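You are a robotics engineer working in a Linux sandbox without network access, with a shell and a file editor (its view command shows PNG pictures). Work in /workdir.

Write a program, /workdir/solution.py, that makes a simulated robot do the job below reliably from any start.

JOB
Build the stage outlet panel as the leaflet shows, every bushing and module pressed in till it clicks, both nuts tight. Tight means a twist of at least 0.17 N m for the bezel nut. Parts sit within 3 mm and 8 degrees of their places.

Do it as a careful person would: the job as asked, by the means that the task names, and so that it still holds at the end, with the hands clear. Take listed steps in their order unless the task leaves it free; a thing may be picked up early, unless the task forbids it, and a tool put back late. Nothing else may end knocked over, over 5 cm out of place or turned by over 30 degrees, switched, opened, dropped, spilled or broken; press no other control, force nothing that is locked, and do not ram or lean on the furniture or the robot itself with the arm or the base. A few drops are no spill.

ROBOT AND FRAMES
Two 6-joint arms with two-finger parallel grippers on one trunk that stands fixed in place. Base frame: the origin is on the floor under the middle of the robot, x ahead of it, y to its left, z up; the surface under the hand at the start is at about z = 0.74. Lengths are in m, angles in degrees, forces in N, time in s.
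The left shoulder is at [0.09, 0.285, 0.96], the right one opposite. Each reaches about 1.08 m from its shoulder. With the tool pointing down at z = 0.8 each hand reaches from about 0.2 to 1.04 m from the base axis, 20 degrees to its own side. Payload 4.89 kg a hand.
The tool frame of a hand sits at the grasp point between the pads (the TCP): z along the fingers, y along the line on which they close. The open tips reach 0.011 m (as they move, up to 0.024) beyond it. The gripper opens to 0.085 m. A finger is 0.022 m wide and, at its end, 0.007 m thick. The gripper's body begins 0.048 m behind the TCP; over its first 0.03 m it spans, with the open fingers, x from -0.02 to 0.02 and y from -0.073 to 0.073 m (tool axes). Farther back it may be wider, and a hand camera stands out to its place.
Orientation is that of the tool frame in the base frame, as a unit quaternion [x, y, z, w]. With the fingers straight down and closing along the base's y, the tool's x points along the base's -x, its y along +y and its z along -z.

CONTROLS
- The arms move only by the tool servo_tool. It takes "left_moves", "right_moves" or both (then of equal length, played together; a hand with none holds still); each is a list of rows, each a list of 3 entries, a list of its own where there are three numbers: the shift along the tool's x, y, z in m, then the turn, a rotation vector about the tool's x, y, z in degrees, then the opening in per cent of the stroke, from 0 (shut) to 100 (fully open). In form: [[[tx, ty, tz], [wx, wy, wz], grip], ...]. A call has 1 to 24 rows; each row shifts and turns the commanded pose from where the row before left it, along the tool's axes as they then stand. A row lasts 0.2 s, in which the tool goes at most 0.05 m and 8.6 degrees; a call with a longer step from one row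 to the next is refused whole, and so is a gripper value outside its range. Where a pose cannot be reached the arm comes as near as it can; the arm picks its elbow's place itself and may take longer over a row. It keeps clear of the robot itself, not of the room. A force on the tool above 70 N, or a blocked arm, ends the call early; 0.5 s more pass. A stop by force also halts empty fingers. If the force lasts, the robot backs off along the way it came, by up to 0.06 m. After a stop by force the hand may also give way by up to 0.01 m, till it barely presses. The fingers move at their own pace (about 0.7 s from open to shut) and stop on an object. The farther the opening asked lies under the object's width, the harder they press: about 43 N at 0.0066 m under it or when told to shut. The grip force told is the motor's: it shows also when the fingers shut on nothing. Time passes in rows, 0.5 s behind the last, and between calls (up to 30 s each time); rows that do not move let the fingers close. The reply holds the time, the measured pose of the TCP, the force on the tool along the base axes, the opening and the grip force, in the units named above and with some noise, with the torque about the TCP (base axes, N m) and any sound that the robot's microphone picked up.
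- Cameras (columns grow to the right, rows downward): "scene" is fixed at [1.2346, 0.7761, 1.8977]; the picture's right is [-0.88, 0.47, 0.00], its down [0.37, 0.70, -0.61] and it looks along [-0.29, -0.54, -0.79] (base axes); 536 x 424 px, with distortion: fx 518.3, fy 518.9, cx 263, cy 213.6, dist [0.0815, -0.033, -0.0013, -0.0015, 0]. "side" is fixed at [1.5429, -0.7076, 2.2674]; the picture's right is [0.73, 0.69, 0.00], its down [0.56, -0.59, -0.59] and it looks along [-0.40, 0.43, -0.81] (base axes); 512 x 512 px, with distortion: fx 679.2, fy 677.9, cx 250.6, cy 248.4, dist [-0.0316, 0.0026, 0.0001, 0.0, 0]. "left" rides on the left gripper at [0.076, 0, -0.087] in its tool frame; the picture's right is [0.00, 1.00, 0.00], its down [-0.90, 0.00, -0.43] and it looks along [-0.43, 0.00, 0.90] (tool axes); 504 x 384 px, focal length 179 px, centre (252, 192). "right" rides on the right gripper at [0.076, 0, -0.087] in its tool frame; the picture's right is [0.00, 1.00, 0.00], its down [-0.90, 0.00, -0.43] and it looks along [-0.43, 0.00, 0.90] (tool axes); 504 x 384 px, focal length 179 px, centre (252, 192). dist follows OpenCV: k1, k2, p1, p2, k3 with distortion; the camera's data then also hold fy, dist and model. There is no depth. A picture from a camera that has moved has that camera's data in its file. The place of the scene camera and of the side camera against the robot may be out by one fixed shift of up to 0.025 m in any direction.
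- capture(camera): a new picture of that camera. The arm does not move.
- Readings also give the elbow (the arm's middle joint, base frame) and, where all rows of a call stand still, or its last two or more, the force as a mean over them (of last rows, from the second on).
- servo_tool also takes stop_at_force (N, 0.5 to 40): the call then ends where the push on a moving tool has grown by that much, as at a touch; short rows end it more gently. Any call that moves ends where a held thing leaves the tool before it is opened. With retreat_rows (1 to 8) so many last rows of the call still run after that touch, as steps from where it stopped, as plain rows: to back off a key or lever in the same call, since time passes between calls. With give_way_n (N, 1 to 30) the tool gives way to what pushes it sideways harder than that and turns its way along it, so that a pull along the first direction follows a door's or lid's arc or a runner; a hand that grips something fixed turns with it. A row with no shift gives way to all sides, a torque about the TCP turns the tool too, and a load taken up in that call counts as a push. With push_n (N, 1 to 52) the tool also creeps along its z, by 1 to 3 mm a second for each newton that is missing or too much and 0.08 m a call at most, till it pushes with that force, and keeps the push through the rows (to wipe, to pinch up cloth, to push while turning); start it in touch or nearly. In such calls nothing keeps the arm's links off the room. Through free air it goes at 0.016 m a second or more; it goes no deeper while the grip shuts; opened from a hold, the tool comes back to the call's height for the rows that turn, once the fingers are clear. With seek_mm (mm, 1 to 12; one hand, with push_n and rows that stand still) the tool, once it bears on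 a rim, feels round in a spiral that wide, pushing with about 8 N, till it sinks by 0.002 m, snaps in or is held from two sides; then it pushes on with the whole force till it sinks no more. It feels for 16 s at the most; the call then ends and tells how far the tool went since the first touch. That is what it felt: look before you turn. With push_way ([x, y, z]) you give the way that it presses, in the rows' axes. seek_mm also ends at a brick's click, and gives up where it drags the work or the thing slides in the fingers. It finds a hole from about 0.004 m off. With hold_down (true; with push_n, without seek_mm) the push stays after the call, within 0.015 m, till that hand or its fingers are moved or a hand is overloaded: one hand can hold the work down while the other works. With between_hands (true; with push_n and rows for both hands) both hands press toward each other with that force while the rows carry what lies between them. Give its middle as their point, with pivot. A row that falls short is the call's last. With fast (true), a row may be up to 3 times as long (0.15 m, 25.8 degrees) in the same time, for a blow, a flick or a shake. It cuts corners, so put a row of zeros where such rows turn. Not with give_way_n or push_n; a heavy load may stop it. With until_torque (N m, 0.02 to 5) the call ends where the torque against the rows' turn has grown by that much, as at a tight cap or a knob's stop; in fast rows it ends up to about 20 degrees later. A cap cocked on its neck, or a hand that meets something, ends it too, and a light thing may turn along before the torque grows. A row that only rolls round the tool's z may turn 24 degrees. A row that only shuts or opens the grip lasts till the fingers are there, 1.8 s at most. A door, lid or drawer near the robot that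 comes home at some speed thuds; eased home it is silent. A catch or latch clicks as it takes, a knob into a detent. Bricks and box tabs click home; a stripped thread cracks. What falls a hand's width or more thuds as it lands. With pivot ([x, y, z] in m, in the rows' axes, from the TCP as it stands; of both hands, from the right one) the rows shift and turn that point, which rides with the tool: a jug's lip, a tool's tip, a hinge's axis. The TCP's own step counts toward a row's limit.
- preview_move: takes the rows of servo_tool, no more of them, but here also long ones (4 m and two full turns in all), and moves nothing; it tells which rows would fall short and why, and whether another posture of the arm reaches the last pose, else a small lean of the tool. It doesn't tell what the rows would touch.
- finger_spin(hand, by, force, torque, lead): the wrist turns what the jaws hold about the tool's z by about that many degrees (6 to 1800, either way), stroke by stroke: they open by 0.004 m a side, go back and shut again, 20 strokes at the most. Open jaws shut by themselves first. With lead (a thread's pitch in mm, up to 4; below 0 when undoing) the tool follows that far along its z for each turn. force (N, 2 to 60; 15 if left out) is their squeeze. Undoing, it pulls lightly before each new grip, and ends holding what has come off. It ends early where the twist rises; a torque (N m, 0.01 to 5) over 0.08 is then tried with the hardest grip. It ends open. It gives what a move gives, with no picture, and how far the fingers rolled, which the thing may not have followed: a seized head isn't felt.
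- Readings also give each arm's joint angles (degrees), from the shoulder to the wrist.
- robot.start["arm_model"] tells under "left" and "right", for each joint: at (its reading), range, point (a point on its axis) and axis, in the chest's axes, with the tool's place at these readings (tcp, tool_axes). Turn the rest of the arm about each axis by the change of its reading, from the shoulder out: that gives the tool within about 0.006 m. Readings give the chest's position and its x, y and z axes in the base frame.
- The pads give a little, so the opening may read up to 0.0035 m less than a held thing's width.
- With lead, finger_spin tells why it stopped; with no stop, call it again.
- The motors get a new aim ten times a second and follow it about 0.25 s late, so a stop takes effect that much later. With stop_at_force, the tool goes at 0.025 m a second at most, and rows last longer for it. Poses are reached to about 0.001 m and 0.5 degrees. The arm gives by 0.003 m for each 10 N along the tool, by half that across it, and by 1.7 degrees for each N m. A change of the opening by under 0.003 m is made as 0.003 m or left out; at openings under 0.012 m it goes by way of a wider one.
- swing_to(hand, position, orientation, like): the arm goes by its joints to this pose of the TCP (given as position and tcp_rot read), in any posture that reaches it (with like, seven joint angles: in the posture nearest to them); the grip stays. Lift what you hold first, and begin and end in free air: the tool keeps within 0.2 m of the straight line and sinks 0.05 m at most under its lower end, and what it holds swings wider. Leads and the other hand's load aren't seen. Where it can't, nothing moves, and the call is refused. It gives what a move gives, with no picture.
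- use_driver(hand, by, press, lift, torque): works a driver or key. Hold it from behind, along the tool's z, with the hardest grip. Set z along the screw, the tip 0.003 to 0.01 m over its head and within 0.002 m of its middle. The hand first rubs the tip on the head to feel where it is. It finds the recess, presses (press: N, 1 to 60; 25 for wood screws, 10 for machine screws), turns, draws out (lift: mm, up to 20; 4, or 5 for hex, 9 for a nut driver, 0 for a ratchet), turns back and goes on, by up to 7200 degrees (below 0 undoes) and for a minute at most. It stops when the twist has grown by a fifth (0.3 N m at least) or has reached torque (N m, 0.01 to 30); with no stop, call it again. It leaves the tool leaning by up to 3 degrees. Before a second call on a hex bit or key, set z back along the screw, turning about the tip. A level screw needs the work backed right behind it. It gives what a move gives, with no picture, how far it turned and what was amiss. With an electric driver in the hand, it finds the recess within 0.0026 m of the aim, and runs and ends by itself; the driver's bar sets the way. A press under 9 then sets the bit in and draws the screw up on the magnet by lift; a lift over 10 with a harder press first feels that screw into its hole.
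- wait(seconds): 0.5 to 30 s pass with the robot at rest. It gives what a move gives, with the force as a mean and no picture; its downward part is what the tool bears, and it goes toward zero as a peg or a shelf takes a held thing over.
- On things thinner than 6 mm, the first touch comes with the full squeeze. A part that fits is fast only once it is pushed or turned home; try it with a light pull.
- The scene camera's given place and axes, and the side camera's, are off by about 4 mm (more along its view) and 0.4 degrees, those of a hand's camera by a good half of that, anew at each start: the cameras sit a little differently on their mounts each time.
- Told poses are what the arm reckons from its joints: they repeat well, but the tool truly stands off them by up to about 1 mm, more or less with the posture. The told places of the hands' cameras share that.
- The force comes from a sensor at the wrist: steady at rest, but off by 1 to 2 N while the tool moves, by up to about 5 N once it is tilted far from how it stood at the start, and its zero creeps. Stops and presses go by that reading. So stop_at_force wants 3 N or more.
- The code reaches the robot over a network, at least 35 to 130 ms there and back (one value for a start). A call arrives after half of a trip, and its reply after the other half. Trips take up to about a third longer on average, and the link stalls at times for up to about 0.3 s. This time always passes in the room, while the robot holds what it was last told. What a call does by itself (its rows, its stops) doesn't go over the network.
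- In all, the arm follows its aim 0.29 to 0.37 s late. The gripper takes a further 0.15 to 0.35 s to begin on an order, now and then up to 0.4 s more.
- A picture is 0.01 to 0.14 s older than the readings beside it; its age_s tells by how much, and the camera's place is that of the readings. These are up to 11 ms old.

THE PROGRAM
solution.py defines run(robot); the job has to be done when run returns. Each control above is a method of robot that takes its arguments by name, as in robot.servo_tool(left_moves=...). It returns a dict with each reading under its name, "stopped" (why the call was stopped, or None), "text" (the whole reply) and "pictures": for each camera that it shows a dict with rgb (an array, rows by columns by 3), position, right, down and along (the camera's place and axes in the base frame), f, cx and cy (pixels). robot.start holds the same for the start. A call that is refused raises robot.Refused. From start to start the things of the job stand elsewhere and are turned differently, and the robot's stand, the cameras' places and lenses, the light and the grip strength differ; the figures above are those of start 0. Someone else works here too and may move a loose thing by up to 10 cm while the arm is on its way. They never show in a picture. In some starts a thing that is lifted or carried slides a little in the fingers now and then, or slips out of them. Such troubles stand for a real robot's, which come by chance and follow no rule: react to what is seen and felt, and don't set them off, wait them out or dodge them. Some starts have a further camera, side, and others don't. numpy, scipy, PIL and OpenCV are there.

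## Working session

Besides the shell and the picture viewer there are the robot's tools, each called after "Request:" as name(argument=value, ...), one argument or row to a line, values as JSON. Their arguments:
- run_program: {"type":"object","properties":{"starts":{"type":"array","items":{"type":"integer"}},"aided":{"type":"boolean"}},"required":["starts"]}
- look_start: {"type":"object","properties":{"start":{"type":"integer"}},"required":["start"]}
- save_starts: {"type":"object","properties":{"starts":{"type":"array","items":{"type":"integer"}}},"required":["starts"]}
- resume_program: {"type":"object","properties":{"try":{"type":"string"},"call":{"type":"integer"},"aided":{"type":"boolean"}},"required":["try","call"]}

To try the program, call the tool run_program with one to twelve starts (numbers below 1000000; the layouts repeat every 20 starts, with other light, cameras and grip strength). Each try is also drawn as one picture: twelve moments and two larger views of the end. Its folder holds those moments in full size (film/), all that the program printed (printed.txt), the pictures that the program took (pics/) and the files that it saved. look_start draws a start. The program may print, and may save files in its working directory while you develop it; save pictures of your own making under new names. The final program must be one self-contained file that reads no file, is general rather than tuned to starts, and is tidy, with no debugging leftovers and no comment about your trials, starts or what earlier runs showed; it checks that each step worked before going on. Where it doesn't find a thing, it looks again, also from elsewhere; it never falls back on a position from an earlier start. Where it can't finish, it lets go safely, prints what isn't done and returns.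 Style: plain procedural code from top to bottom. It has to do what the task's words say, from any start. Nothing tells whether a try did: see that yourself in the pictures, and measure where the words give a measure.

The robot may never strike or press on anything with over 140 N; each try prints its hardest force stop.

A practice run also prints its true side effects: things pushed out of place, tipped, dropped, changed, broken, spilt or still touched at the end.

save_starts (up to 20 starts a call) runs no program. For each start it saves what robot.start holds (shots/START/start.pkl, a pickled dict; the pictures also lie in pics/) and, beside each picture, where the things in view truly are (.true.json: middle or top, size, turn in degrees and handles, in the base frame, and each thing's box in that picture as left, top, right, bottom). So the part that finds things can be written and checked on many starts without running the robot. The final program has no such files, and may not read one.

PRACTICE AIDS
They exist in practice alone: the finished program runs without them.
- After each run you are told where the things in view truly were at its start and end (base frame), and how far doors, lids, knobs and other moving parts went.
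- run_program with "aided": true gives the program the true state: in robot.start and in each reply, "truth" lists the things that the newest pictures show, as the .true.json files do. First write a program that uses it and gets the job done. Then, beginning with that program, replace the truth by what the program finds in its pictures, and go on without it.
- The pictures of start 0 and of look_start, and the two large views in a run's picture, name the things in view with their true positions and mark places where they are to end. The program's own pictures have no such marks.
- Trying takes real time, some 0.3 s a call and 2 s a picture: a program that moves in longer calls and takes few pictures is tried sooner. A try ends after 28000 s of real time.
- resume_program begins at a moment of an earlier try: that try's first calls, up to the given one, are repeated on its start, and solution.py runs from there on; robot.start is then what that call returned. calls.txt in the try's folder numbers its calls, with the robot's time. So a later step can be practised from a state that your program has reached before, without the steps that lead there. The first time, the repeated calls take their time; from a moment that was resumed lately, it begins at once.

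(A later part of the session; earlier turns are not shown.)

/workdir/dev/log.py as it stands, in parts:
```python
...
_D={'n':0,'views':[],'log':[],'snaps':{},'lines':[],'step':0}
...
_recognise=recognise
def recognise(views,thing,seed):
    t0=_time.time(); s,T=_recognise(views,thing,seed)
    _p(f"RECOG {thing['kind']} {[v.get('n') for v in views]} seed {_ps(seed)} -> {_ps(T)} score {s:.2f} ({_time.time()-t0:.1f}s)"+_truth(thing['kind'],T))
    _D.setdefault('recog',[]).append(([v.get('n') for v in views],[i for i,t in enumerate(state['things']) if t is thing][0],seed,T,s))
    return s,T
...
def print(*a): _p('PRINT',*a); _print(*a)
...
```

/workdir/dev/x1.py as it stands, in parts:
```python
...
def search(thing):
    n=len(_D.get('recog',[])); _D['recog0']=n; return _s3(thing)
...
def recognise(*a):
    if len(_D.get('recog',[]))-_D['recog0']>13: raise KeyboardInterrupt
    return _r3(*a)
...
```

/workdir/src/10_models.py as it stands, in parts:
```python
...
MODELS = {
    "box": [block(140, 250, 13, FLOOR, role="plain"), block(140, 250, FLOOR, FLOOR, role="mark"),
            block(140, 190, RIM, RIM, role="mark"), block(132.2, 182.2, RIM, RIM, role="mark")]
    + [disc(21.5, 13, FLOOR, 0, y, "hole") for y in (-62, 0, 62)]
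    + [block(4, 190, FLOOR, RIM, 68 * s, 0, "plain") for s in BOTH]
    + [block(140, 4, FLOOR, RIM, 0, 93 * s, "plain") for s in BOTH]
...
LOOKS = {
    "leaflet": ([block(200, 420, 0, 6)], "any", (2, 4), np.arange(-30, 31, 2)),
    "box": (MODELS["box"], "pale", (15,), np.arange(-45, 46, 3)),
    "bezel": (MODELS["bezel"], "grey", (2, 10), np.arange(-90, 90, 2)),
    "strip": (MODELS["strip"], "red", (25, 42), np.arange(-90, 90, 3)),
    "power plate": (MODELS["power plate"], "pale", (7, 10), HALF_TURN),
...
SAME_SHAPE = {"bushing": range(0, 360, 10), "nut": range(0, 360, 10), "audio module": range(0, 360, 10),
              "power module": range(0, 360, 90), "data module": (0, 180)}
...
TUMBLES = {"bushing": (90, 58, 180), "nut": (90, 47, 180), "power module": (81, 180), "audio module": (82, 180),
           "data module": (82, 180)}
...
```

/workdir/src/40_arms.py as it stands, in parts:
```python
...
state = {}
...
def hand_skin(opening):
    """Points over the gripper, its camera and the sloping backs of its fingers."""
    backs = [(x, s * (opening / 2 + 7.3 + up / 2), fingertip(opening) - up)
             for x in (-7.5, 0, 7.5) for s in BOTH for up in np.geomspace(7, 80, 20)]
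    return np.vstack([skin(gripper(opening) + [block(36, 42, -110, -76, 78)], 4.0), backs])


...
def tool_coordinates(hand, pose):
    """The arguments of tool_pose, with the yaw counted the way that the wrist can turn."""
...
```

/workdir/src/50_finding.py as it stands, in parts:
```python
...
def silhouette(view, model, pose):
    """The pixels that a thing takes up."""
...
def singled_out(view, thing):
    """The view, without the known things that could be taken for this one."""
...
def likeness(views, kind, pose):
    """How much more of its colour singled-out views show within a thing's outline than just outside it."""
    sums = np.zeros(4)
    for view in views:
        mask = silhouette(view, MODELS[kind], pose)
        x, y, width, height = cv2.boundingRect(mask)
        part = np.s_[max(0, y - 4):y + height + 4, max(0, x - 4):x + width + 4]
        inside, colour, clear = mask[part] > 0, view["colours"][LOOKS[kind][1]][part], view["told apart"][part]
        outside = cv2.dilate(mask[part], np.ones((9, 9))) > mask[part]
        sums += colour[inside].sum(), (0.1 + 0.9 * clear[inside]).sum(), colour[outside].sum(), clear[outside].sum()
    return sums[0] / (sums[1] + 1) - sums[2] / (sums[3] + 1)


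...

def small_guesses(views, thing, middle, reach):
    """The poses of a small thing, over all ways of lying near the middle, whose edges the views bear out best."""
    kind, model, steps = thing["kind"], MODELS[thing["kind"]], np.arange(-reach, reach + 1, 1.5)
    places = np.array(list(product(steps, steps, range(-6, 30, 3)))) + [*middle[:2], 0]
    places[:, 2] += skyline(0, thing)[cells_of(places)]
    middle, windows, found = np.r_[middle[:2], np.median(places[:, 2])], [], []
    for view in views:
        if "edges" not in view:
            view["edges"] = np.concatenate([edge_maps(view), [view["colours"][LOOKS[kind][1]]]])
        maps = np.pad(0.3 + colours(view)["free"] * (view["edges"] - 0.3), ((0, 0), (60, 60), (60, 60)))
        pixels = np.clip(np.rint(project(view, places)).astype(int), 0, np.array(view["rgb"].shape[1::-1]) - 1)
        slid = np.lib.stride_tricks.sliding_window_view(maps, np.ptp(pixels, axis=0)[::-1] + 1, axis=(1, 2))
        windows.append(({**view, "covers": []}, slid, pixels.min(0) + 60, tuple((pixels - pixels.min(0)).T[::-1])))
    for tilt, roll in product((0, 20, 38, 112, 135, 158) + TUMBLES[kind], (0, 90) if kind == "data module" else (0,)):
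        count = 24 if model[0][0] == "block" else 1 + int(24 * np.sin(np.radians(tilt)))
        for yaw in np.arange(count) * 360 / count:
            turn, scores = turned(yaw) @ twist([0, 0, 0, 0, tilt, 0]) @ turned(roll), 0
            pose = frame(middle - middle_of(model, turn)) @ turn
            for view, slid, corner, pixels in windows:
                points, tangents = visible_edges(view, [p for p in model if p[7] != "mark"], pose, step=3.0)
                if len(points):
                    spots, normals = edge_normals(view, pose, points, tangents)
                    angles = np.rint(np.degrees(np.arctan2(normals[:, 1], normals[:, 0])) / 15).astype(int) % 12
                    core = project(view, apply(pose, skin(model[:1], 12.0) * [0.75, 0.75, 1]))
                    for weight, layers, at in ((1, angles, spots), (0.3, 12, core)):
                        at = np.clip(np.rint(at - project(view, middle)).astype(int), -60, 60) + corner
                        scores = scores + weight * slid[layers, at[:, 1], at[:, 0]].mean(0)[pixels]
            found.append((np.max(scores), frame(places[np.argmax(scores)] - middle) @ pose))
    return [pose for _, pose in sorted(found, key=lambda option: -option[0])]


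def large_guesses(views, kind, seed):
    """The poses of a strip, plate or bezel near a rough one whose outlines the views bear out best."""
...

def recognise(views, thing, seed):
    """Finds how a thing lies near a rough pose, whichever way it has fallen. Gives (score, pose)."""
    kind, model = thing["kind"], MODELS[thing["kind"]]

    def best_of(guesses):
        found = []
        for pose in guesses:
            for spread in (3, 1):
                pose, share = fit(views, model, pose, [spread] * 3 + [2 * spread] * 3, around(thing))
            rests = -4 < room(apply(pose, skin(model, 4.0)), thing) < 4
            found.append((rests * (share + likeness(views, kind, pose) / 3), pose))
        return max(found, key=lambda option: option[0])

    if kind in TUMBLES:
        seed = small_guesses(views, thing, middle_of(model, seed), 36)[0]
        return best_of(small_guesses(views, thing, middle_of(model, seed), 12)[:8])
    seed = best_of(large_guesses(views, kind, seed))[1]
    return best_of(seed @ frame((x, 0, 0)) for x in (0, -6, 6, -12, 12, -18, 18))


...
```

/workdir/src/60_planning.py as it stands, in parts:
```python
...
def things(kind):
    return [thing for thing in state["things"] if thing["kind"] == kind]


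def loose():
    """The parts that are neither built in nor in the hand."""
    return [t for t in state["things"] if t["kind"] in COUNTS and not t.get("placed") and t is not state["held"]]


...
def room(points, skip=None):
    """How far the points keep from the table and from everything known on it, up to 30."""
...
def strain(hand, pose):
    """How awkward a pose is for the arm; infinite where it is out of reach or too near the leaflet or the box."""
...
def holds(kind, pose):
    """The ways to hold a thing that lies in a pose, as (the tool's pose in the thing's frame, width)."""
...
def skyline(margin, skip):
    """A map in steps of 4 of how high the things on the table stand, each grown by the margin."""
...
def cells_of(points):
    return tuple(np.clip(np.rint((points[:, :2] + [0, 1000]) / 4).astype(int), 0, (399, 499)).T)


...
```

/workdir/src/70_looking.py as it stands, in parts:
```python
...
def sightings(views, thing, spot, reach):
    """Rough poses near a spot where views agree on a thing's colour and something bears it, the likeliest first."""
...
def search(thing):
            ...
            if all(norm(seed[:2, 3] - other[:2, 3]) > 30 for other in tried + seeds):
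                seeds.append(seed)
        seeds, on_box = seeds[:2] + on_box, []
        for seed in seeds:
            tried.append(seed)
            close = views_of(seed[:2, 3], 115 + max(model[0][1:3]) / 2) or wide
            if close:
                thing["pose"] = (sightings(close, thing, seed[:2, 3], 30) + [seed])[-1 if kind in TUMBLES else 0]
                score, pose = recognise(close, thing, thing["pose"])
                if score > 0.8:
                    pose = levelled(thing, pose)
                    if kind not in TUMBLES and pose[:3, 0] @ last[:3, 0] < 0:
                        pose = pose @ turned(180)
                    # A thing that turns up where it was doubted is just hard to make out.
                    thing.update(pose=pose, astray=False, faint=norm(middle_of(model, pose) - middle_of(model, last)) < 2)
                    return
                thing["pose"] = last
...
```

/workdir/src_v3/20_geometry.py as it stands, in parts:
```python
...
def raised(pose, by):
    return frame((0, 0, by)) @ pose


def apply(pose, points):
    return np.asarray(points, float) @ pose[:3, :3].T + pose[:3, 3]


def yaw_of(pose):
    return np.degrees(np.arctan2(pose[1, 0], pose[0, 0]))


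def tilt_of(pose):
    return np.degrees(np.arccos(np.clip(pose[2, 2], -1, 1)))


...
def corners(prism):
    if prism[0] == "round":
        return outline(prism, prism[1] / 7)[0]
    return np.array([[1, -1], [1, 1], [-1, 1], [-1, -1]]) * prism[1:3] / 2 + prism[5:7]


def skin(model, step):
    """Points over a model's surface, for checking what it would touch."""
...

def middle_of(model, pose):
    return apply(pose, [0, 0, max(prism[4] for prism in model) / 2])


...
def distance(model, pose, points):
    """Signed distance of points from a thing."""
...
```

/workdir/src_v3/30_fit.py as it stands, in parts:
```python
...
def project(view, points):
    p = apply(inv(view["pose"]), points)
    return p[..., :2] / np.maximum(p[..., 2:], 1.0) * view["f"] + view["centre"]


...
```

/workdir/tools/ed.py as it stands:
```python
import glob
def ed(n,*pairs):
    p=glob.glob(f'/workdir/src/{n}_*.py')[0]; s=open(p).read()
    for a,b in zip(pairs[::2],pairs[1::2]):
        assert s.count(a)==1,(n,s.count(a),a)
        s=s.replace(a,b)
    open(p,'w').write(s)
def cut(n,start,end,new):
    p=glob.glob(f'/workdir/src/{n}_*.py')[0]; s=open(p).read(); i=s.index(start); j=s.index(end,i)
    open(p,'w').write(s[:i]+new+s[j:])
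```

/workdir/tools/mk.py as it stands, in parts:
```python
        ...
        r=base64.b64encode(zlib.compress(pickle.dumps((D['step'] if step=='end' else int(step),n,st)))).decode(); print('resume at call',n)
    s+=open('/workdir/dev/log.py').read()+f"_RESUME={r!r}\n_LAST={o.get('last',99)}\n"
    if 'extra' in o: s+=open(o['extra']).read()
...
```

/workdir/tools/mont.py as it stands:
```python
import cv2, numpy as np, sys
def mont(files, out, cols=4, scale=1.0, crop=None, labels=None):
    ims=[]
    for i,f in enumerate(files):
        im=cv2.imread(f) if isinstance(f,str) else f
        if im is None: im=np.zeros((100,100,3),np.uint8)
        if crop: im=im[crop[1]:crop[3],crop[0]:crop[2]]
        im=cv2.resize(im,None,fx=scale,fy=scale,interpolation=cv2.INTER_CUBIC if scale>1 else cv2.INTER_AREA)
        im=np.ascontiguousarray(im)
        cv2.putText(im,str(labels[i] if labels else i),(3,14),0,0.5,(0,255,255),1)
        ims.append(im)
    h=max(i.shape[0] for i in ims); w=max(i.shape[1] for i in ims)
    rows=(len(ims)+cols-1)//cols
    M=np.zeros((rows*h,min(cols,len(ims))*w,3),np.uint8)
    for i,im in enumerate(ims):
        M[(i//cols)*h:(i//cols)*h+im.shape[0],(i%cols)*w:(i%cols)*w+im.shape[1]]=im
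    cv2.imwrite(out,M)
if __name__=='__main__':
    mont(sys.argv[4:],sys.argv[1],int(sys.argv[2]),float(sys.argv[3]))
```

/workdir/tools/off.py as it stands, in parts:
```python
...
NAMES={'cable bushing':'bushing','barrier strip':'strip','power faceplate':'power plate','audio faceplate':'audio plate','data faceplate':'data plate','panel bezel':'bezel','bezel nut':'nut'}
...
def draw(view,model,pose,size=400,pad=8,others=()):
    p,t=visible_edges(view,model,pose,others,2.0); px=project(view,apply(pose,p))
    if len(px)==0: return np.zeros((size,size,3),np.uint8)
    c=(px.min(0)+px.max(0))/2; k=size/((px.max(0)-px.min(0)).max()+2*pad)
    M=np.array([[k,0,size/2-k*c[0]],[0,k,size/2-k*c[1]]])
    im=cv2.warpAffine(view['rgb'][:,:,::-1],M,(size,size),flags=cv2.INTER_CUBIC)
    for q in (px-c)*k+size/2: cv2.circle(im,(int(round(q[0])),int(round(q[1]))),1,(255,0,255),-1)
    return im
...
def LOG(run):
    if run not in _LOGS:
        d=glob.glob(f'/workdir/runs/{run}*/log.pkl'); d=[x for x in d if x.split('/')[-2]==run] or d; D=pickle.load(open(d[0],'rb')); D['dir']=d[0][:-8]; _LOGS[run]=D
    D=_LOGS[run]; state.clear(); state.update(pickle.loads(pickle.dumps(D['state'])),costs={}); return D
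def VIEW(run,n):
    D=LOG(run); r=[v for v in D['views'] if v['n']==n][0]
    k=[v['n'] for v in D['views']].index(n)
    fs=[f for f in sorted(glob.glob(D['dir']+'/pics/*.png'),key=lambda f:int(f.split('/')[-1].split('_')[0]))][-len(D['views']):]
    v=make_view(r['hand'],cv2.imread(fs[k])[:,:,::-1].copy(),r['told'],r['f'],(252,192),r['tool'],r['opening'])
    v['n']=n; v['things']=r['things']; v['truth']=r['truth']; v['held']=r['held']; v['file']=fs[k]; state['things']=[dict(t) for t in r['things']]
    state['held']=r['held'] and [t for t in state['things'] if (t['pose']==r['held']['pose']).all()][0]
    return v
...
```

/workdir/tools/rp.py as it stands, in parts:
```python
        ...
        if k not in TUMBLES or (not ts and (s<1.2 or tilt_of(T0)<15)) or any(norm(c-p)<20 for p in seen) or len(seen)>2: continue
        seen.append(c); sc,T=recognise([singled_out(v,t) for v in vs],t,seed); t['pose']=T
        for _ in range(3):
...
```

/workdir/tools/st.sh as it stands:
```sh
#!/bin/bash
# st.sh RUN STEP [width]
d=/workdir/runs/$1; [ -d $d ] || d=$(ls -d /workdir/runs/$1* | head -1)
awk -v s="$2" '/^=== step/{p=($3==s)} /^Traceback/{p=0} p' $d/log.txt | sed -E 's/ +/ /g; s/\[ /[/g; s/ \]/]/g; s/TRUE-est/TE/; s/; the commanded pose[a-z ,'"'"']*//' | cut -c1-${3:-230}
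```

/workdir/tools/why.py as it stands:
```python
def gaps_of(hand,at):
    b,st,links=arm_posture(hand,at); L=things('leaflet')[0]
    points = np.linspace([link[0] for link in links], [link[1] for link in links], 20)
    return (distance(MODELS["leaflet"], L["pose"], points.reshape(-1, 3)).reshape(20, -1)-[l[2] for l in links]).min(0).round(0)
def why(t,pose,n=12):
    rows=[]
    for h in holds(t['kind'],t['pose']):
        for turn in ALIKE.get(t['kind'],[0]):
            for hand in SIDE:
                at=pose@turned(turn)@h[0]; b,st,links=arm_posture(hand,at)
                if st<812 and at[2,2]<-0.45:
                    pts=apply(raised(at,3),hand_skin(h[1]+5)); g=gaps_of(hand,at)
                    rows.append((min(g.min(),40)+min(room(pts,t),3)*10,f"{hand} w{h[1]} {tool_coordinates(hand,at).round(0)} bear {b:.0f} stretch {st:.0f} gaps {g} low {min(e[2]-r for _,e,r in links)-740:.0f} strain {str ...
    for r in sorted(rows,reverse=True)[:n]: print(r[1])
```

Request:
run_program(
  starts=[18,4,5,14],
  aided=true,
)

```text
start 18: the program ran to its end; ended at 4687 s after 1903 calls; force stops 0; side effects: none; picture: runs/022_start18/film.png
truly, at the start (base frame, m): barrier strip middle [0.935, -0.275, 0.765], turned 90.0 degrees; barrier strip middle [0.895, -0.275, 0.765], turned 90.0 degrees; power faceplate middle [0.903, 0.297, 0.751], turned 89.0 degrees; audio faceplate middle [0.92, 0.403, 0.751], turned 91.0 degrees; data faceplate middle [0.92, 0.212, 0.751], turned 86.0 degrees; panel bezel middle [0.764, -0.29, 0.745], turned 82.0 degrees; cable bushing middle [0.731, -0.074, 0.749], turned 67.0 degrees; cable bushing middle [0.78, 0.001, 0.749], turned 104.0 degrees; cable bushing middle [0.77, 0.106, 0.749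], turned 120.0 degrees; power module middle [0.739, 0.187, 0.756], turned 91.0 degrees; power module middle [0.675, 0.206, 0.756], turned 91.0 degrees; audio module middle [0.815, 0.187, 0.756], turned 82.0 degrees; audio module middle [0.792, 0.271, 0.756], turned 79.0 degrees; audio module middle [0.743, 0.272, 0.756], turned 81.0 degrees; audio module middle [0.623, 0.255, 0.756], turned 86.0 degrees; data module middle [0.694, 0.287, 0.756], turned 116.0 degrees
truly, at the end (base frame, m): barrier strip middle [0.864, -0.031, 0.776], turned 0.0 degrees; barrier strip middle [0.864, 0.031, 0.776], turned 0.0 degrees; power faceplate middle [0.864, -0.062, 0.801], turned 90.0 degrees; audio faceplate middle [0.865, 0.0, 0.801], turned 90.0 degrees; data faceplate middle [0.864, 0.061, 0.801], turned 90.0 degrees; panel bezel middle [0.864, 0.0, 0.805], turned 90.0 degrees; cable bushing middle [0.865, 0.062, 0.757], turned 51.0 degrees; cable bushing middle [0.78, 0.001, 0.749], turned 104.0 degrees; cable bushing middle [0.865, -0.062, 0.757], turned -132.0 degrees; power module middle [0.896, -0.058, 0.815], turned 76.0 degrees; power module middle [0.828, -0.062, 0.795], turned 90.0 degrees; audio module middle [0.901, -0.015, 0.795], turned 90.0 degrees; audio module middle [0.901, 0.014, 0.795], turned 90.0 degrees; audio module middle [0.829, 0.014, 0.795], turned 90.0 degrees; audio module middle [0.829, -0.015, 0.795], turned 91.0 degrees; data module middle [0.828, 0.061, 0.794], turned 90.0 degrees

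start 4: the program ran to its end; ended at 3984 s after 1687 calls; force stops 0; side effects: none; picture: runs/022_start4/film.png
truly, at the start (base frame, m): barrier strip middle [0.935, -0.275, 0.765], turned 90.0 degrees; barrier strip middle [0.895, -0.275, 0.765], turned 90.0 degrees; power faceplate middle [0.951, 0.276, 0.751], turned 82.0 degrees; audio faceplate middle [0.923, 0.416, 0.751], turned 90.0 degrees; data faceplate middle [0.885, 0.185, 0.751], turned 84.0 degrees; panel bezel middle [0.748, -0.328, 0.745], turned 80.0 degrees; cable bushing middle [0.779, -0.092, 0.749], turned 75.0 degrees; cable bushing middle [0.728, -0.076, 0.749], turned 93.0 degrees; cable bushing middle [0.713, -0.005, 0.749], turned 123.0 degrees; power module middle [0.759, 0.138, 0.756], turned 119.0 degrees; power module middle [0.683, 0.183, 0.756], turned 73.0 degrees; audio module middle [0.81, 0.316, 0.756], turned 89.0 degrees; audio module middle [0.764, 0.328, 0.756], turned 60.0 degrees; audio module middle [0.774, 0.219, 0.756], turned 88.0 degrees; audio module middle [0.674, 0.311, 0.756], turned 60.0 degrees; data module middle [0.658, 0.267, 0.756], turned 92.0 degrees
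truly, at the end (base frame, m): barrier strip middle [0.865, -0.03, 0.775], turned 0.0 degrees; barrier strip middle [0.864, 0.032, 0.775], turned 0.0 degrees; power faceplate middle [0.864, -0.061, 0.801], turned 90.0 degrees; audio faceplate middle [0.865, 0.001, 0.801], turned 91.0 degrees; data faceplate middle [0.866, 0.062, 0.801], turned 90.0 degrees; panel bezel middle [0.864, -0.001, 0.805], turned 90.0 degrees; cable bushing middle [0.865, 0.0, 0.757], turned -90.0 degrees; cable bushing middle [0.865, -0.062, 0.757], turned -177.0 degrees; cable bushing middle [0.865, 0.062, 0.757], turned 37.0 degrees; power module middle [0.828, -0.061, 0.795], turned 90.0 degrees; power module middle [0.9, -0.061, 0.795], turned 90.0 degrees; audio module middle [0.901, 0.016, 0.795], turned 91.0 degrees; audio module middle [0.83, -0.014, 0.795], turned 91.0 degrees; audio module middle [0.902, -0.013, 0.795], turned 91.0 degrees; audio module middle [0.829, 0.015, 0.795], turned 91.0 degrees; data module middle [0.902, 0.062, 0.795], turned 91.0 degrees

start 5: the program ran to its end; ended at 4244 s after 1824 calls; force stops 2, the hardest at 93 N; side effects: none; picture: runs/022_start5/film.png
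truly, at the start (base frame, m): barrier strip middle [0.935, -0.275, 0.765], turned 90.0 degrees; barrier strip middle [0.895, -0.275, 0.765], turned 90.0 degrees; power faceplate middle [0.89, 0.295, 0.751], turned 90.0 degrees; audio faceplate middle [0.954, 0.405, 0.751], turned 115.0 degrees; data faceplate middle [0.942, 0.21, 0.751], turned 97.0 degrees; panel bezel middle [0.747, -0.272, 0.745], turned 86.0 degrees; cable bushing middle [0.775, -0.105, 0.749], turned 112.0 degrees; cable bushing middle [0.771, -0.023, 0.749], turned 90.0 degrees; cable bushing middle [0.724, 0.063, 0.749], turned 95.0 degrees; power module middle [0.75, 0.153, 0.756], turned 76.0 degrees; power module middle [0.671, 0.119, 0.756], turned 94.0 degrees; audio module middle [0.779, 0.23, 0.756], turned 119.0 degrees; audio module middle [0.641, 0.244, 0.756], turned 68.0 degrees; audio module middle [0.672, 0.191, 0.756], turned 91.0 degrees; audio module middle [0.68, 0.324, 0.756], turned 60.0 degrees; data module middle [0.832, 0.435, 0.756], turned 67.0 degrees
truly, at the end (base frame, m): barrier strip middle [0.864, -0.031, 0.776], turned 0.0 degrees; barrier strip middle [0.865, 0.031, 0.775], turned 0.0 degrees; power faceplate middle [0.866, -0.062, 0.801], turned 90.0 degrees; audio faceplate middle [0.871, 0.009, 0.811], turned 77.0 degrees; data faceplate middle [0.866, 0.062, 0.801], turned 90.0 degrees; panel bezel middle [0.875, -0.001, 0.814], turned 85.0 degrees; cable bushing middle [0.865, -0.062, 0.757], turned -158.0 degrees; cable bushing middle [0.865, 0.0, 0.757], turned 45.0 degrees; cable bushing middle [0.865, 0.062, 0.757], turned 5.0 degrees; power module middle [0.902, -0.062, 0.795], turned 90.0 degrees; power module middle [0.83, -0.062, 0.795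], turned 90.0 degrees; audio module middle [0.902, -0.012, 0.801], turned 77.0 degrees; audio module middle [0.839, 0.03, 0.816], turned 89.0 degrees; audio module middle [0.909, 0.016, 0.804], turned 78.0 degrees; audio module middle [0.832, 0.004, 0.805], turned 77.0 degrees; data module middle [0.902, 0.062, 0.795], turned 90.0 degrees

start 14: the program ran to its end; ended at 3794 s after 1480 calls; force stops 0; side effects: none; picture: runs/022_start14/film.png
truly, at the start (base frame, m): barrier strip middle [0.935, -0.275, 0.765], turned 90.0 degrees; barrier strip middle [0.895, -0.275, 0.765], turned 90.0 degrees; power faceplate middle [0.931, 0.304, 0.751], turned 91.0 degrees; audio faceplate middle [0.877, 0.435, 0.751], turned 69.0 degrees; data faceplate middle [0.908, 0.206, 0.751], turned 86.0 degrees; panel bezel middle [0.733, -0.341, 0.745], turned 86.0 degrees; cable bushing middle [0.737, -0.071, 0.749], turned 61.0 degrees; cable bushing middle [0.709, -0.005, 0.749], turned 78.0 degrees; cable bushing middle [0.757, 0.089, 0.749], turned 89.0 degrees; power module middle [0.76, 0.176, 0.756], turned 72.0 degrees; power module middle [0.694, 0.173, 0.756], turned 84.0 degrees; audio module middle [0.758, 0.24, 0.756], turned 127.0 degrees; audio module middle [0.654, 0.277, 0.756], turned 106.0 degrees; audio module middle [0.769, 0.311, 0.756], turned 69.0 degrees; audio module middle [0.605, 0.252, 0.756], turned 66.0 degrees; data module middle [0.708, 0.315, 0.756], turned 114.0 degrees
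truly, at the end (base frame, m): barrier strip middle [0.864, -0.031, 0.775], turned 0.0 degrees; barrier strip middle [0.864, 0.031, 0.776], turned 0.0 degrees; power faceplate middle [0.866, -0.061, 0.801], turned 90.0 degrees; audio faceplate middle [0.865, 0.001, 0.801], turned 91.0 degrees; data faceplate middle [0.865, 0.062, 0.801], turned 90.0 degrees; panel bezel middle [0.865, 0.001, 0.805], turned 90.0 degrees; cable bushing middle [0.865, -0.062, 0.757], turned 151.0 degrees; cable bushing middle [0.865, 0.062, 0.757], turned -13.0 degrees; cable bushing middle [0.865, 0.0, 0.757], turned -128.0 degrees; power module middle [0.83, -0.061, 0.795], turned 90.0 degrees; power module middle [0.902, -0.061, 0.795], turned 90.0 degrees; audio module middle [0.901, -0.013, 0.795], turned 91.0 degrees; audio module middle [0.901, 0.016, 0.795], turned 91.0 degrees; audio module middle [0.829, 0.015, 0.795], turned 91.0 degrees; audio module middle [0.829, -0.014, 0.795], turned 91.0 degrees; data module middle [0.901, 0.062, 0.795], turned 90.0 degrees
```

```bash
cd /workdir; cat > tools/sum.py <<'E'
import sys,glob,re
for d in sorted(glob.glob(f'/workdir/runs/{sys.argv[1]}*')):
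    print('##',d.split('/')[-1])
    for blk in open(d+'/log.txt').read().split('=== step ')[1:]:
        L=blk.split('\n'); out=[]; miss=0
        for l in L:
            if l.startswith('RECOG'):
                m=re.search(r'-> \[([^\]]*)\] y\S+ t(\S+) score (\S+)',l); s=float(m[3])
                if s>0.8:
                    te=re.search(r'TRUE-est \[([^\]]*)\].*tilt (\d+)',l); e=sum(float(x)**2 for x in te[1].split())**.5 if te else 0
                    out.append(f"{'x%d '%miss if miss else ''}({','.join(str(round(float(x))) for x in m[1].split())} t{float(m[2]):.0f} {s:.2f}"+(f" ERR{e:.0f} t{te[2]}" if e>3 else '')+')'); miss=0
                else: miss+=1
                continue
            w=None
            if l.startswith('PRINT'): w=re.sub(r'PRINT (Trying again: )?|the |audio |data |power |module ?|plate ?|bushing ?|strip ?|nut ?|bezel ?|\.','',l)[:22].replace('slipped out of fingers','OUT').replace('is not where it was','notthere')
            elif l.startswith(('DRAG','FAILED','SLID')): w=l.split()[0]
            elif 'Error' in l: w=l[:80]
            elif 'passed its limit' in l and not l.split()[2]=='move': w='FORCE:'+l.split()[2]
            if w: out.append(('x%d '%miss if miss else '')+w); miss=0
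        if out: print(' '.join(L[0].split()[:2]),':',' '.join(out if len(out)<13 else out[:10]+['...']+out[-2:]))
E
python3 tools/sum.py 022
```

```text
## 022_start14
1 bushing : notthere (673,80,740 t1 1.16)
4 strip : SLID
9 audio : OUT (785,287,750 t81 1.02)
10 audio : OUT (712,255,740 t0 1.17)
11 audio : OUT (708,52,740 t0 1.17)
12 audio : OUT (748,-32,773 t179 1.13)
13 data : OUT (826,258,740 t0 1.14)
14 data : OUT (834,113,757 t0 1.16 ERR87 t0) DRAG (851,160,774 t180 0.96 ERR116 t0)
15 power : OUT (700,130,740 t0 1.20)
16 power : OUT (756,142,740 t0 1.25)
17 bezel : OUT x5 notthere x6 notthere x5 notthere x5 notthere x6 notthere x5 notthere FAILED
## 022_start18
1 bushing : notthere (681,119,740 t0 1.16)
3 bushing : DRAG there is no hold on  (781,1,740 t2 1.08) DRAG there is no hold on  (781,1,740 t1 1.07) DRAG there is no hold on  (781,1,739 t2 1.06) DRAG ... there is no hold on  FAILED
4 strip : (781,1,740 t1 1.05) SLID
5 strip : SLID
9 audio : OUT (824,185,741 t0 1.16)
10 audio : OUT (804,262,741 t0 1.15)
11 audio : OUT (753,97,774 t179 1.03)
12 audio : notthere (897,262,750 t82 1.02) OUT (867,223,741 t0 1.06)
13 data : OUT (875,197,741 t0 1.14 ERR202 t0)
14 data : OUT (936,206,774 t179 1.04)
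15 power : OUT x10 notthere x10 notthere x11 notthere x11 (886,-50,825 t127 0.91) FAILED
16 power : OUT (726,-50,739 t0 1.23)
17 bezel : OUT (864,-118,791 t17 1.21)
18 nut : OUT (845,-186,752 t94 1.17)
19 nut : notthere (752,-334,751 t90 1.11) OUT x8 (636,184,760 t156 0.92) DRAG (700,188,744 t45 1.24)
22 screw : The panel is built and
## 022_start4
2 bushing : SLID notthere (865,-64,752 t19 1.01)
7 audio : OUT (913,344,741 t4 1.05)
9 audio : OUT (850,199,740 t0 1.14)
10 audio : OUT (839,268,739 t0 1.15)
11 audio : OUT (740,241,740 t1 1.19) a part has been moved (698,132,740 t0 1.24)
12 audio : OUT (812,238,740 t0 1.14)
13 data : OUT (870,269,739 t0 1.13 ERR212 t0) OUT (906,190,747 t81 0.93 ERR270 t0)
14 data : OUT (835,202,739 t0 1.09 ERR160 t0)
15 power : OUT x9 notthere x10 notthere x9 notthere x10 notthere (882,-60,802 t48 0.87)
16 power : SLID OUT (830,-45,804 t52 1.01)
17 bezel : OUT (837,-83,791 t22 1.17) left arm did not get w left arm did not get w SLID OUT (895,318,739 t0 1.27)
18 nut : OUT (831,-176,737 t1 1.28)
19 nut : OUT (712,-94,738 t3 1.20)
22 screw : The panel is built and
## 022_start5
7 audio : fingers missed  (1031,446,740 t0 1.13)
9 audio : OUT (900,53,800 t57 0.89)
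10 audio : OUT x8 (974,270,749 t80 1.09)
11 audio : OUT (713,252,773 t180 1.09)
12 audio : notthere (912,278,749 t81 1.03) OUT (816,234,740 t0 1.12)
13 data : OUT (831,307,748 t80 0.90 ERR144 t0)
14 data : OUT (862,151,750 t80 0.86 ERR108 t0)
15 power : OUT x1 (908,-46,814 t80 0.97)
16 power : OUT (815,-51,800 t0 1.22)
17 bezel : OUT (743,-268,746 t3 1.27)
18 nut : OUT x5 (829,16,814 t162 0.82) notthere (829,16,815 t163 0.83) SLID OUT x8 (656,-74,750 t88 1.04)
19 nut : notthere (753,-288,751 t92 1.05) notthere (753,-288,751 t88 1.07) SLID FORCE:travel left arm did not get w OUT x10 notthere x10 notthere ... x10 notthere FAILED
```

```bash
cd /workdir && cat > tools/fails.py <<'E'
"""fails.py RUN:STEP[:k] ... : the close views nearest the truth in a step, with the present recognition"""
exec(open('/workdir/tools/off.py').read())
INV={v:k for k,v in NAMES.items()}; rows=[]
def case(a):
    run,step,*kk=a.split(':'); D=LOG(run); step=int(step); n0=D['snaps'][step][0]; n1=D['snaps'][step+1][0] if step+1 in D['snaps'] else 1e9
    R=[r for r in D['recog'] if r[0] and n0<r[0][0]<n1]; C=[]
    if kk and int(kk[0])>40: R=[r for r in D['recog'] if r[0][0]==int(kk[0])]
    elif kk: R=[R[int(kk[0])]]
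    for r in R[:8]:
        raw=[v for v in D['views'] if v['n']==r[0][0]][0]; t=raw['things'][r[1]]; k=t['kind']; m=MODELS[k]
        ts=[x for x in raw['truth'] or [] if x['name']==INV.get(k,k) and all(norm(middle_of(m,o['pose'])-np.array(x['centre'])*1000)>6 for o in raw['things'] if o is not t and o['kind']==k)]
        C.append((norm(np.array(ts[0]['centre'][:2])*1000-r[2][:2,3]) if ts else 99,len(C),r,ts[:1]))
    C=[c for c in C if c[0]<25][:1] or C
    d,_,r,ts=min(C); vs=[VIEW(run,n) for n in r[0]]; t=state['things'][r[1]]
    return vs,t,r,ts
if __name__=='__main__':
  for a in sys.argv[1:]:
    vs,t,r,ts=case(a); m=MODELS[t['kind']]; sv=[singled_out(v,t) for v in vs]; t0=time.time()
    seed=r[2] if t['kind'] in TUMBLES else (sightings(sv,t,r[2][:2,3],30)+[r[2]])[0]
    sc,T=recognise(sv,t,seed)
    print(a,r[0],'seed',r[2][:3,3].round(),round(yaw_of(r[2])),'true',[(x['centre'],x['yaw'],x['tilt']) for x in ts],'got',middle_of(m,T).round(),round(tilt_of(T)),f'{sc:.2f} was {r[4]:.2f} like {likeness(sv,t["kind"],T):.2f} {time.time()-t0:.0f}s')
    rows.append(np.hstack([draw(v,m,T,200,pad=25) for v in (vs*3)[:3]]))
  if len(rows)%2: rows.append(rows[0]*0)
  cv2.imwrite('/workdir/v/a.png',np.vstack([np.hstack(rows[i:i+2]) for i in range(0,len(rows),2)]))
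E
python3 tools/fails.py 022_start14:17 022_start18:15 022_start4:15 022_start5:14:0 022_start5:18:5 022_start5:9 022_start5:10:0 022_start18:19:9 | tr -s ' '
```

```text
022_start14:17 [822, 824, 826] seed [882. -6. 790.] 0 true [([0.865, 0.001, 0.805], 90.0, 0)] got [883. 1. 805.] 0 0.70 was 0.69 like 0.35 21s
022_start18:15 [776, 778, 780] seed [899. -65. 790.] 21 true [([0.897, -0.058, 0.816], 84.0, 125)] got [897. -58. 814.] 132 0.56 was 0.56 like 0.21 9s
022_start4:15 [739, 741, 743] seed [912. -61. 773.] -45 true [([0.894, -0.061, 0.815], 133.0, 48)] got [895. -54. 815.] 42 0.55 was 0.55 like 0.27 9s
022_start5:14:0 [707, 709, 711] seed [892. 162. 721.] -70 true [] got [877. 157. 753.] 80 0.86 was 0.86 like 0.35 13s
022_start5:18:5 [1009, 1011, 1013] seed [830. 35. 755.] 0 true [] got [831. 14. 807.] 162 0.82 was 0.82 like 0.00 5s
022_start5:9 [272, 274, 276] seed [900. 35. 755.] 0 true [([0.899, 0.067, 0.808], 112.0, 59)] got [900. 67. 809.] 57 0.89 was 0.89 like 0.38 5s
022_start5:10:0 [345, 347, 349] seed [900. 35. 755.] 0 true [([0.984, 0.283, 0.752], 145.0, 81)] got [874. -3. 819.] 117 0.37 was 0.37 like 0.00 5s
022_start18:19:9 [1820, 1822, 1824] seed [640. 188. 740.] 0 true [] got [637. 187. 753.] 156 0.92 was 0.92 like 0.72 5s
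```

View /workdir/v/a.png

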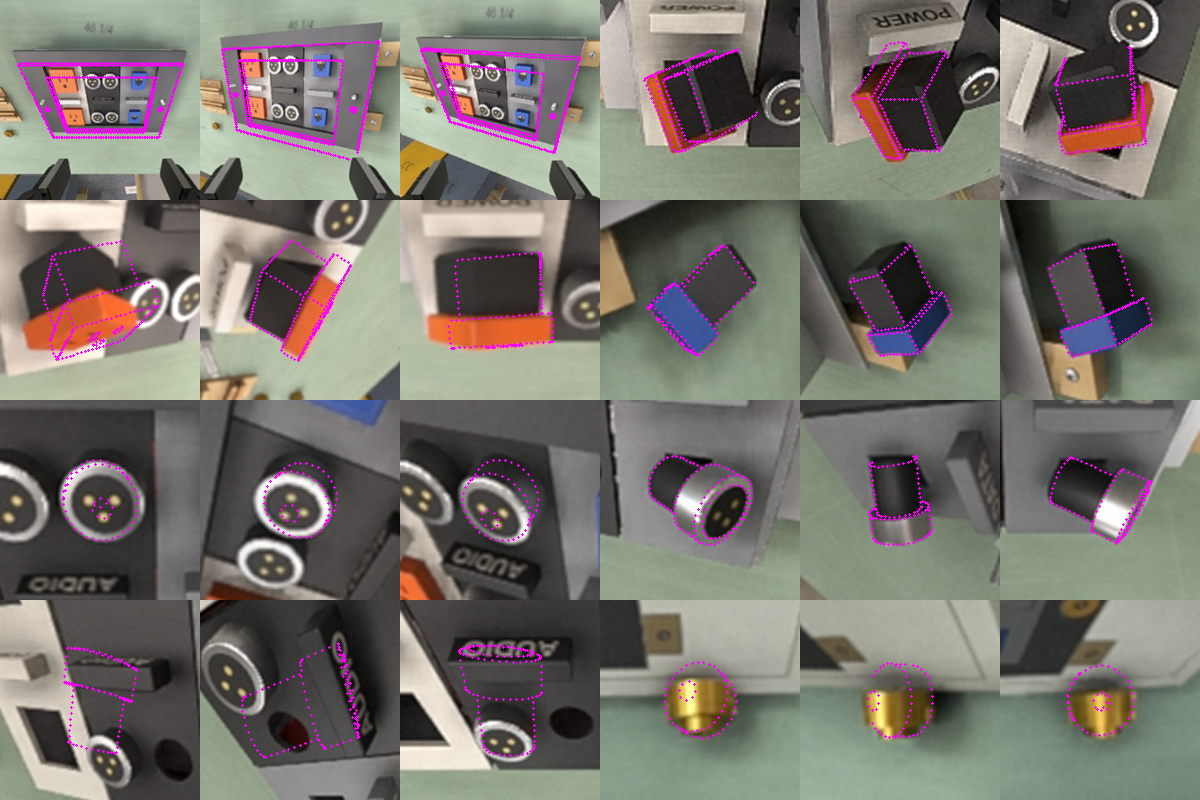

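```bash
cd /workdir && tools/st.sh 022_start5 12 260 | sed -E 's/T\[[^]]*\]//' | tail -16; cat > /tmp/a.py <<'E'
exec(open('/workdir/tools/off.py').read())
D=LOG('022_start5'); last=None
for r in D['log']:
    for x in r.get('truth') or []:
        if x['name']=='audio module' and abs(x['centre'][0]-.83)<.012 and 0.008<x['centre'][1]<0.04:
            c=(round(x['centre'][2]*300),x['tilt']>4)
            if c!=last: print(r['n'],x['centre'],x['tilt']); last=c
print({k:v[0] for k,v in D['snaps'].items() if type(k)==int})
E
python3 /tmp/a.py
```

```text
 #608 t1374.2 pick l [816.8 234.6 787.6 23.8 0. -0.1] e[0. 0.5 0.1] F[0.2 -0.6 1.7]  op 35.1/0.0 
 #609 t1376.7 pick l [816.8 234.6 787.6 23.8 0. -0.1] e[0. 0.5 0.1] F[0.4 -0.8 1.6]  op 24.3/37.5 
 #610 t1378.3 pick l [816.9 234.4 797. 23.8 0. -0.1] e[0.1 0.3 -0.5] F[-0.3 -0.6 1.]  op 24.3/37.6 TE [0.3 -0.2 -0.2] yaw -52.0 tilt 0
 fit/check_hold audio module [611] [816.8 234.3 749.5] y-51.3 t0.1 d[0. 0.1 -0. 0.1 0.1 -0.] q0.96 TE [-0.8 -0.2 -0.2] yaw -52.0 tilt 0
 #612 t1384.5 travel l [829.3 14.9 855.9 75.3 0.1 -0.2] e[0.2 -0. -0.8] F[0.5 -0.6 0.6]  op 24.3/38.4 TE [-0.4 0.3 -0.1] yaw 0.0 tilt 0
 fit/check_hold audio module [613] [829.3 14.5 808.4] y0.2 t0.3 d[-0.1 -0.2 -0. -0.1 -0.3 -0.] q0.95 TE [-0.2 0.5 -0.1] yaw 0.0 tilt 0
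 fit/insert audio plate [613] [865.4 1.2 789.2] y0.2 t0.0 d[0.1 0.9 0. 0. 0. 0.1] q0.87 TE [-0.4 -0.2 0.3] yaw 0.0 tilt 0
 #614 t1386.1 carry_to l [829.2 15.3 848.2 75.3 0.1 -0.2] e[-0.4 -0.6 -0.5] F[-0.1 -0.4 1.]  op 24.3/38.1 TE [-0.1 0.1 -0.4] yaw 0.0 tilt 0
 #615 t1387.9 carry_to l [829.7 16.1 842.5 75.3 -0.1 0.3] e[0.1 0.2 -0.2] F[-0.9 -0.5 0.9]  op 24.3/37.3 TE [-0.5 0. 0.3] yaw 0.0 tilt 0
 #616 t1390.3 carry_to l [830. 16. 826.7 75.3 0. 0.3] e[0.4 0.1 3.] F[-0.5 -0.7 6.7]  op 24.3/37.5 TE [0.1 0.1 0.1] yaw 0.0 tilt 0
 #617 t1391.5 press l [830.1 15.8 826.5 75.3 0. 0.3] e[0.5 -0.1 5.8] F[-1.8 -0.2 11.9]  op 24.3/38.0 TE [0. 0.3 0.3] yaw 0.0 tilt 0
 #618 t1392.7 press l [829.7 15.7 825.3 75.3 0. 0.3] e[0.1 -0.2 7.6] F[-3.2 1. 16.]  op 24.3/37.9 heard: snap TE [-0.6 0.4 0.5] yaw 0.0 tilt 0
 #619 t1394.0 press l [829.7 15.7 825.3 75.3 0. 0.3] e[0. 0. 0.] F[0. -0.7 1.9]  op 24.3/37.9 TE [-0.6 0.4 0.5] yaw 0.0 tilt 0
 #620 t1395.7 release l [829.7 15.7 825.2 75.3 0. 0.3] e[0. 0. -0.1] F[0.2 -1. 1.9]  op 32.1/0.1 
 #621 t1397.7 release l [829.9 16.1 850.2 75.3 0. 0.3] e[0.2 0.4 -0.1] F[0. -0.8 1.2]  op 32.1/0.1 
 fit/locate audio module [622] [829.7 16. 777.2] y0.2 t0.0 d[0.1 0.3 0. 0. 0. 0.] q0.97 TE [-0.7 0. 1.2] yaw 0.0 tilt 0
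612 [0.829, 0.015, 0.825] 0
614 [0.829, 0.015, 0.817] 0
615 [0.829, 0.016, 0.812] 0
616 [0.83, 0.016, 0.796] 0
618 [0.829, 0.016, 0.795] 0
1038 [0.829, 0.016, 0.8] 2
1040 [0.824, 0.013, 0.817] 10
1141 [0.824, 0.013, 0.815] 9
1240 [0.824, 0.036, 0.816] 0
1252 [0.839, 0.03, 0.816] 11
{0: 0, 1: 47, 2: 71, 3: 95, 4: 118, 5: 145, 6: 170, 7: 190, 8: 231, 9: 250, 10: 320, 11: 443, 12: 527, 13: 622, 14: 669, 15: 769, 16: 859, 17: 909, 18: 952, 19: 1153}
```

```bash
cd /workdir && python3 - <<'E'
exec(open('tools/ed.py').read())
ed(50,'''def small_guesses(views, thing, middle, reach):''','''def small_guesses(views, thing, middle, reach, roll_step):''',
'''    for tilt, roll in product((0, 20, 38, 112, 135, 158) + TUMBLES[kind], (0, 90) if kind == "data module" else (0,)):
''','''    for tilt, roll in product(sorted({0, 20, 38, 58, 106, 124, 142, 160, *TUMBLES[kind]}), range(0, SAME_SHAPE[kind][1], roll_step)):
''',
'''        count = 24 if model[0][0] == "block" else 1 + int(24 * np.sin(np.radians(tilt)))
''','''        count = 24 if model[0][0] == "block" and not roll else 1 + int(24 * np.sin(np.radians(tilt)))
''',
'middle_of(model, seed), 36)[0]','middle_of(model, seed), 36, 90)[0]','middle_of(model, seed), 12)[:8]','middle_of(model, seed), 12, 18)[:8]',
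'''            rests = -4 < room(apply(pose, skin(model, 4.0)), thing) < 4
            found.append((rests * (share + likeness(views, kind, pose) / 3), pose))
''','''            rests = -4 < room(apply(pose, skin(model, 4.0)), thing) < 4 and room(apply(pose, core(model)), thing) > -1
            like = likeness(views, kind, pose)
            coloured = like > 0.15 or LOOKS[kind][1] in ("pale", "grey", "dark")
            found.append((share + like / 3 if rests and coloured else 0.0, pose))
''',
'''                    core = project(view, apply(pose, skin(model[:1], 12.0) * [0.75, 0.75, 1]))
                    for weight, layers, at in ((1, angles, spots), (0.3, 12, core)):''','''                    for weight, layers, at in ((1, angles, spots), (0.3, 12, project(view, apply(pose, core(model))))):''',
'''def recognise(views, thing, seed):''','''def recognise(views, thing, seed, last):''',
'''    seed = best_of(large_guesses(views, kind, seed))[1]
''','''    fallen = [raised(last, -drop) for drop in range(0, 50, 6)]
    seed = best_of(large_guesses(views, kind, seed) + fallen)[1]
''',
'''        mask = silhouette(view, MODELS[kind], pose)
''','''        mask = silhouette(view, MODELS[kind], pose)
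        if LOOKS[kind][1] in ("orange", "blue"):
            head, stem = silhouette(view, MODELS[kind][:1], pose), silhouette(view, MODELS[kind][1:], pose)
            mask = head if apply(inv(pose), view["pose"][:3, 3])[2] > MODELS[kind][0][3] else np.uint8(head > stem)
''')
ed(20,'''def middle_of(''','''def core(model):
    """Points well within a model's first prism."""
    ring = corners(model[0])
    return np.c_[0.8 * ring, np.full(len(ring), np.mean(model[0][3:5]))]


def middle_of(''')
ed(70,'recognise(close, thing, thing["pose"])','recognise(close, thing, thing["pose"], last)')
s=open('dev/log.py').read().replace('def recognise(views,thing,seed):','def recognise(views,thing,seed,last):').replace('_recognise(views,thing,seed)','_recognise(views,thing,seed,last)').replace('seed,T,s))','seed,T,s)); _D.setdefault("lasts",[]).append(last)'); open('dev/log.py','w').write(s)
E
sed -i 's/recognise(sv,t,seed)/recognise(sv,t,seed,t["pose"])/' tools/fails.py tools/rec.py; sed -i 's/,t,seed); t/,t,seed,seed); t/' tools/rp.py
python3 tools/fails.py 022_start14:17 022_start18:15 022_start4:15 022_start5:14:0 022_start5:18:5 | tr -s ' ' &
cat > /tmp/a.py <<'E'
exec(open('/workdir/tools/off.py').read()); exec(open('/workdir/tools/why.py').read())
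D=LOG('022_start18'); state.update(pickle.loads(D['snaps'][3][1]))
t=[t for t in loose() if t['kind']=='bushing'][0]; print(t['pose'][:3,3],yaw_of(t['pose'])); B=things('box')[0]
for h in holds('bushing',t['pose'])[-2:]:
    at=t['pose']@h[0]; pts=apply(raised(at,3),hand_skin(35)); d=distance(MODELS['box'],B['pose'],pts)
    print(tool_coordinates('left',at).round(),room(pts,t),pts[d.argmin()],strain('left',at))
print(skyline(5,None)[cells_of(t['pose'][None,:3,3])])
E
python3 /tmp/a.py; wait; tools/st.sh 022_start4 17 280 | grep -B2 "did not get" | sed -E 's/T\[[^]]*\]//'; tools/st.sh 022_start5 19 280 | grep -B3 "did not get" | sed -E 's/T\[[^]]*\]//'
```

```text
[781.05   0.99 740.01] 0.00030423224911266456
[776.   1. 773.   0.   0.   0.] -0.45050520979521025 [795.55  49.99 790.78] 1.0371965450116152
[786.   1. 773.   0.   0.   0.] -1.9349489562837334 [797.05  25.99 790.78] 1.0874389758873102
[763.01]
022_start14:17 [822, 824, 826] seed [882. -6. 790.] 0 true [([0.865, 0.001, 0.805], 90.0, 0)] got [883. 1. 805.] 0 0.70 was 0.69 like 0.35 32s
022_start18:15 [776, 778, 780] seed [899. -65. 790.] 21 true [([0.897, -0.058, 0.816], 84.0, 125)] got [897. -58. 815.] 126 1.07 was 0.56 like 0.76 13s
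022_start4:15 [739, 741, 743] seed [912. -61. 773.] -45 true [([0.894, -0.061, 0.815], 133.0, 48)] got [894. -61. 814.] 48 1.03 was 0.55 like 0.85 12s
022_start5:14:0 [707, 709, 711] seed [892. 162. 721.] -70 true [] got [877. 157. 753.] 81 1.01 was 0.86 like 0.81 17s
022_start5:18:5 [1009, 1011, 1013] seed [830. 35. 755.] 0 true [] got [831. 14. 807.] 163 0.00 was 0.82 like 0.00 5s
 fit/check_hold bezel [1476] [836.7 -81.3 801.2] y-5.1 t21.7 d[-0.2 0. 0.1 0.1 -0.3 0.] q0.84 TE [-0.3 -0.5 1.2] yaw -1.0 tilt 22
 #1477 t3223.2 travel l [795.7 -4.8 855. -92.3 -0.6 -16.8] e[-0.6 -7.6 -0.9] F[1.5 -17.6 -4.2]  op 21.1/39.8 TE [-1.4 -11.7 -7.7] yaw -11.0 tilt 7
PRINT Trying again: the left arm did not get where it was sent.
 #1479 t3232.5 travel l [814.6 334.9 783.4 -90.2 -0.4 -14.5] e[-11.8 9.3 6.9] F[0.6 1.1 -2.]  op 18.5/30.8 TE [-0.2 -4.7 -5.5] yaw -1.0 tilt 5
PRINT Trying again: the left arm did not get where it was sent.
 #1238 t2830.3 travel l [820.1 39.6 858.7 -0.2 -0.1 0.2] e[-0.8 -0. 4.3] F[-2.1 2.3 9.2]  op 32.1/2.4 
 fit/locate nut [1239] [746.8 40.4 739.4] y0.0 t0.0 d[1.9 0.9 -0. 0. 0. -0.] q1.00
 #1240 t2832.8 travel l [762.4 35.3 834.9 0.5 4.4 -1.6] e[0. 0. 0.] F[-1.1 -1.1 2.9]  op 33.5/0.4 heard: pop stops so far: 1, the hardest at 86 N stopped in row 9 (left hand): the force on the tool passed its limit at 86 N (the readings are from after the stop
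PRINT Trying again: the left arm did not get where it was sent.
```

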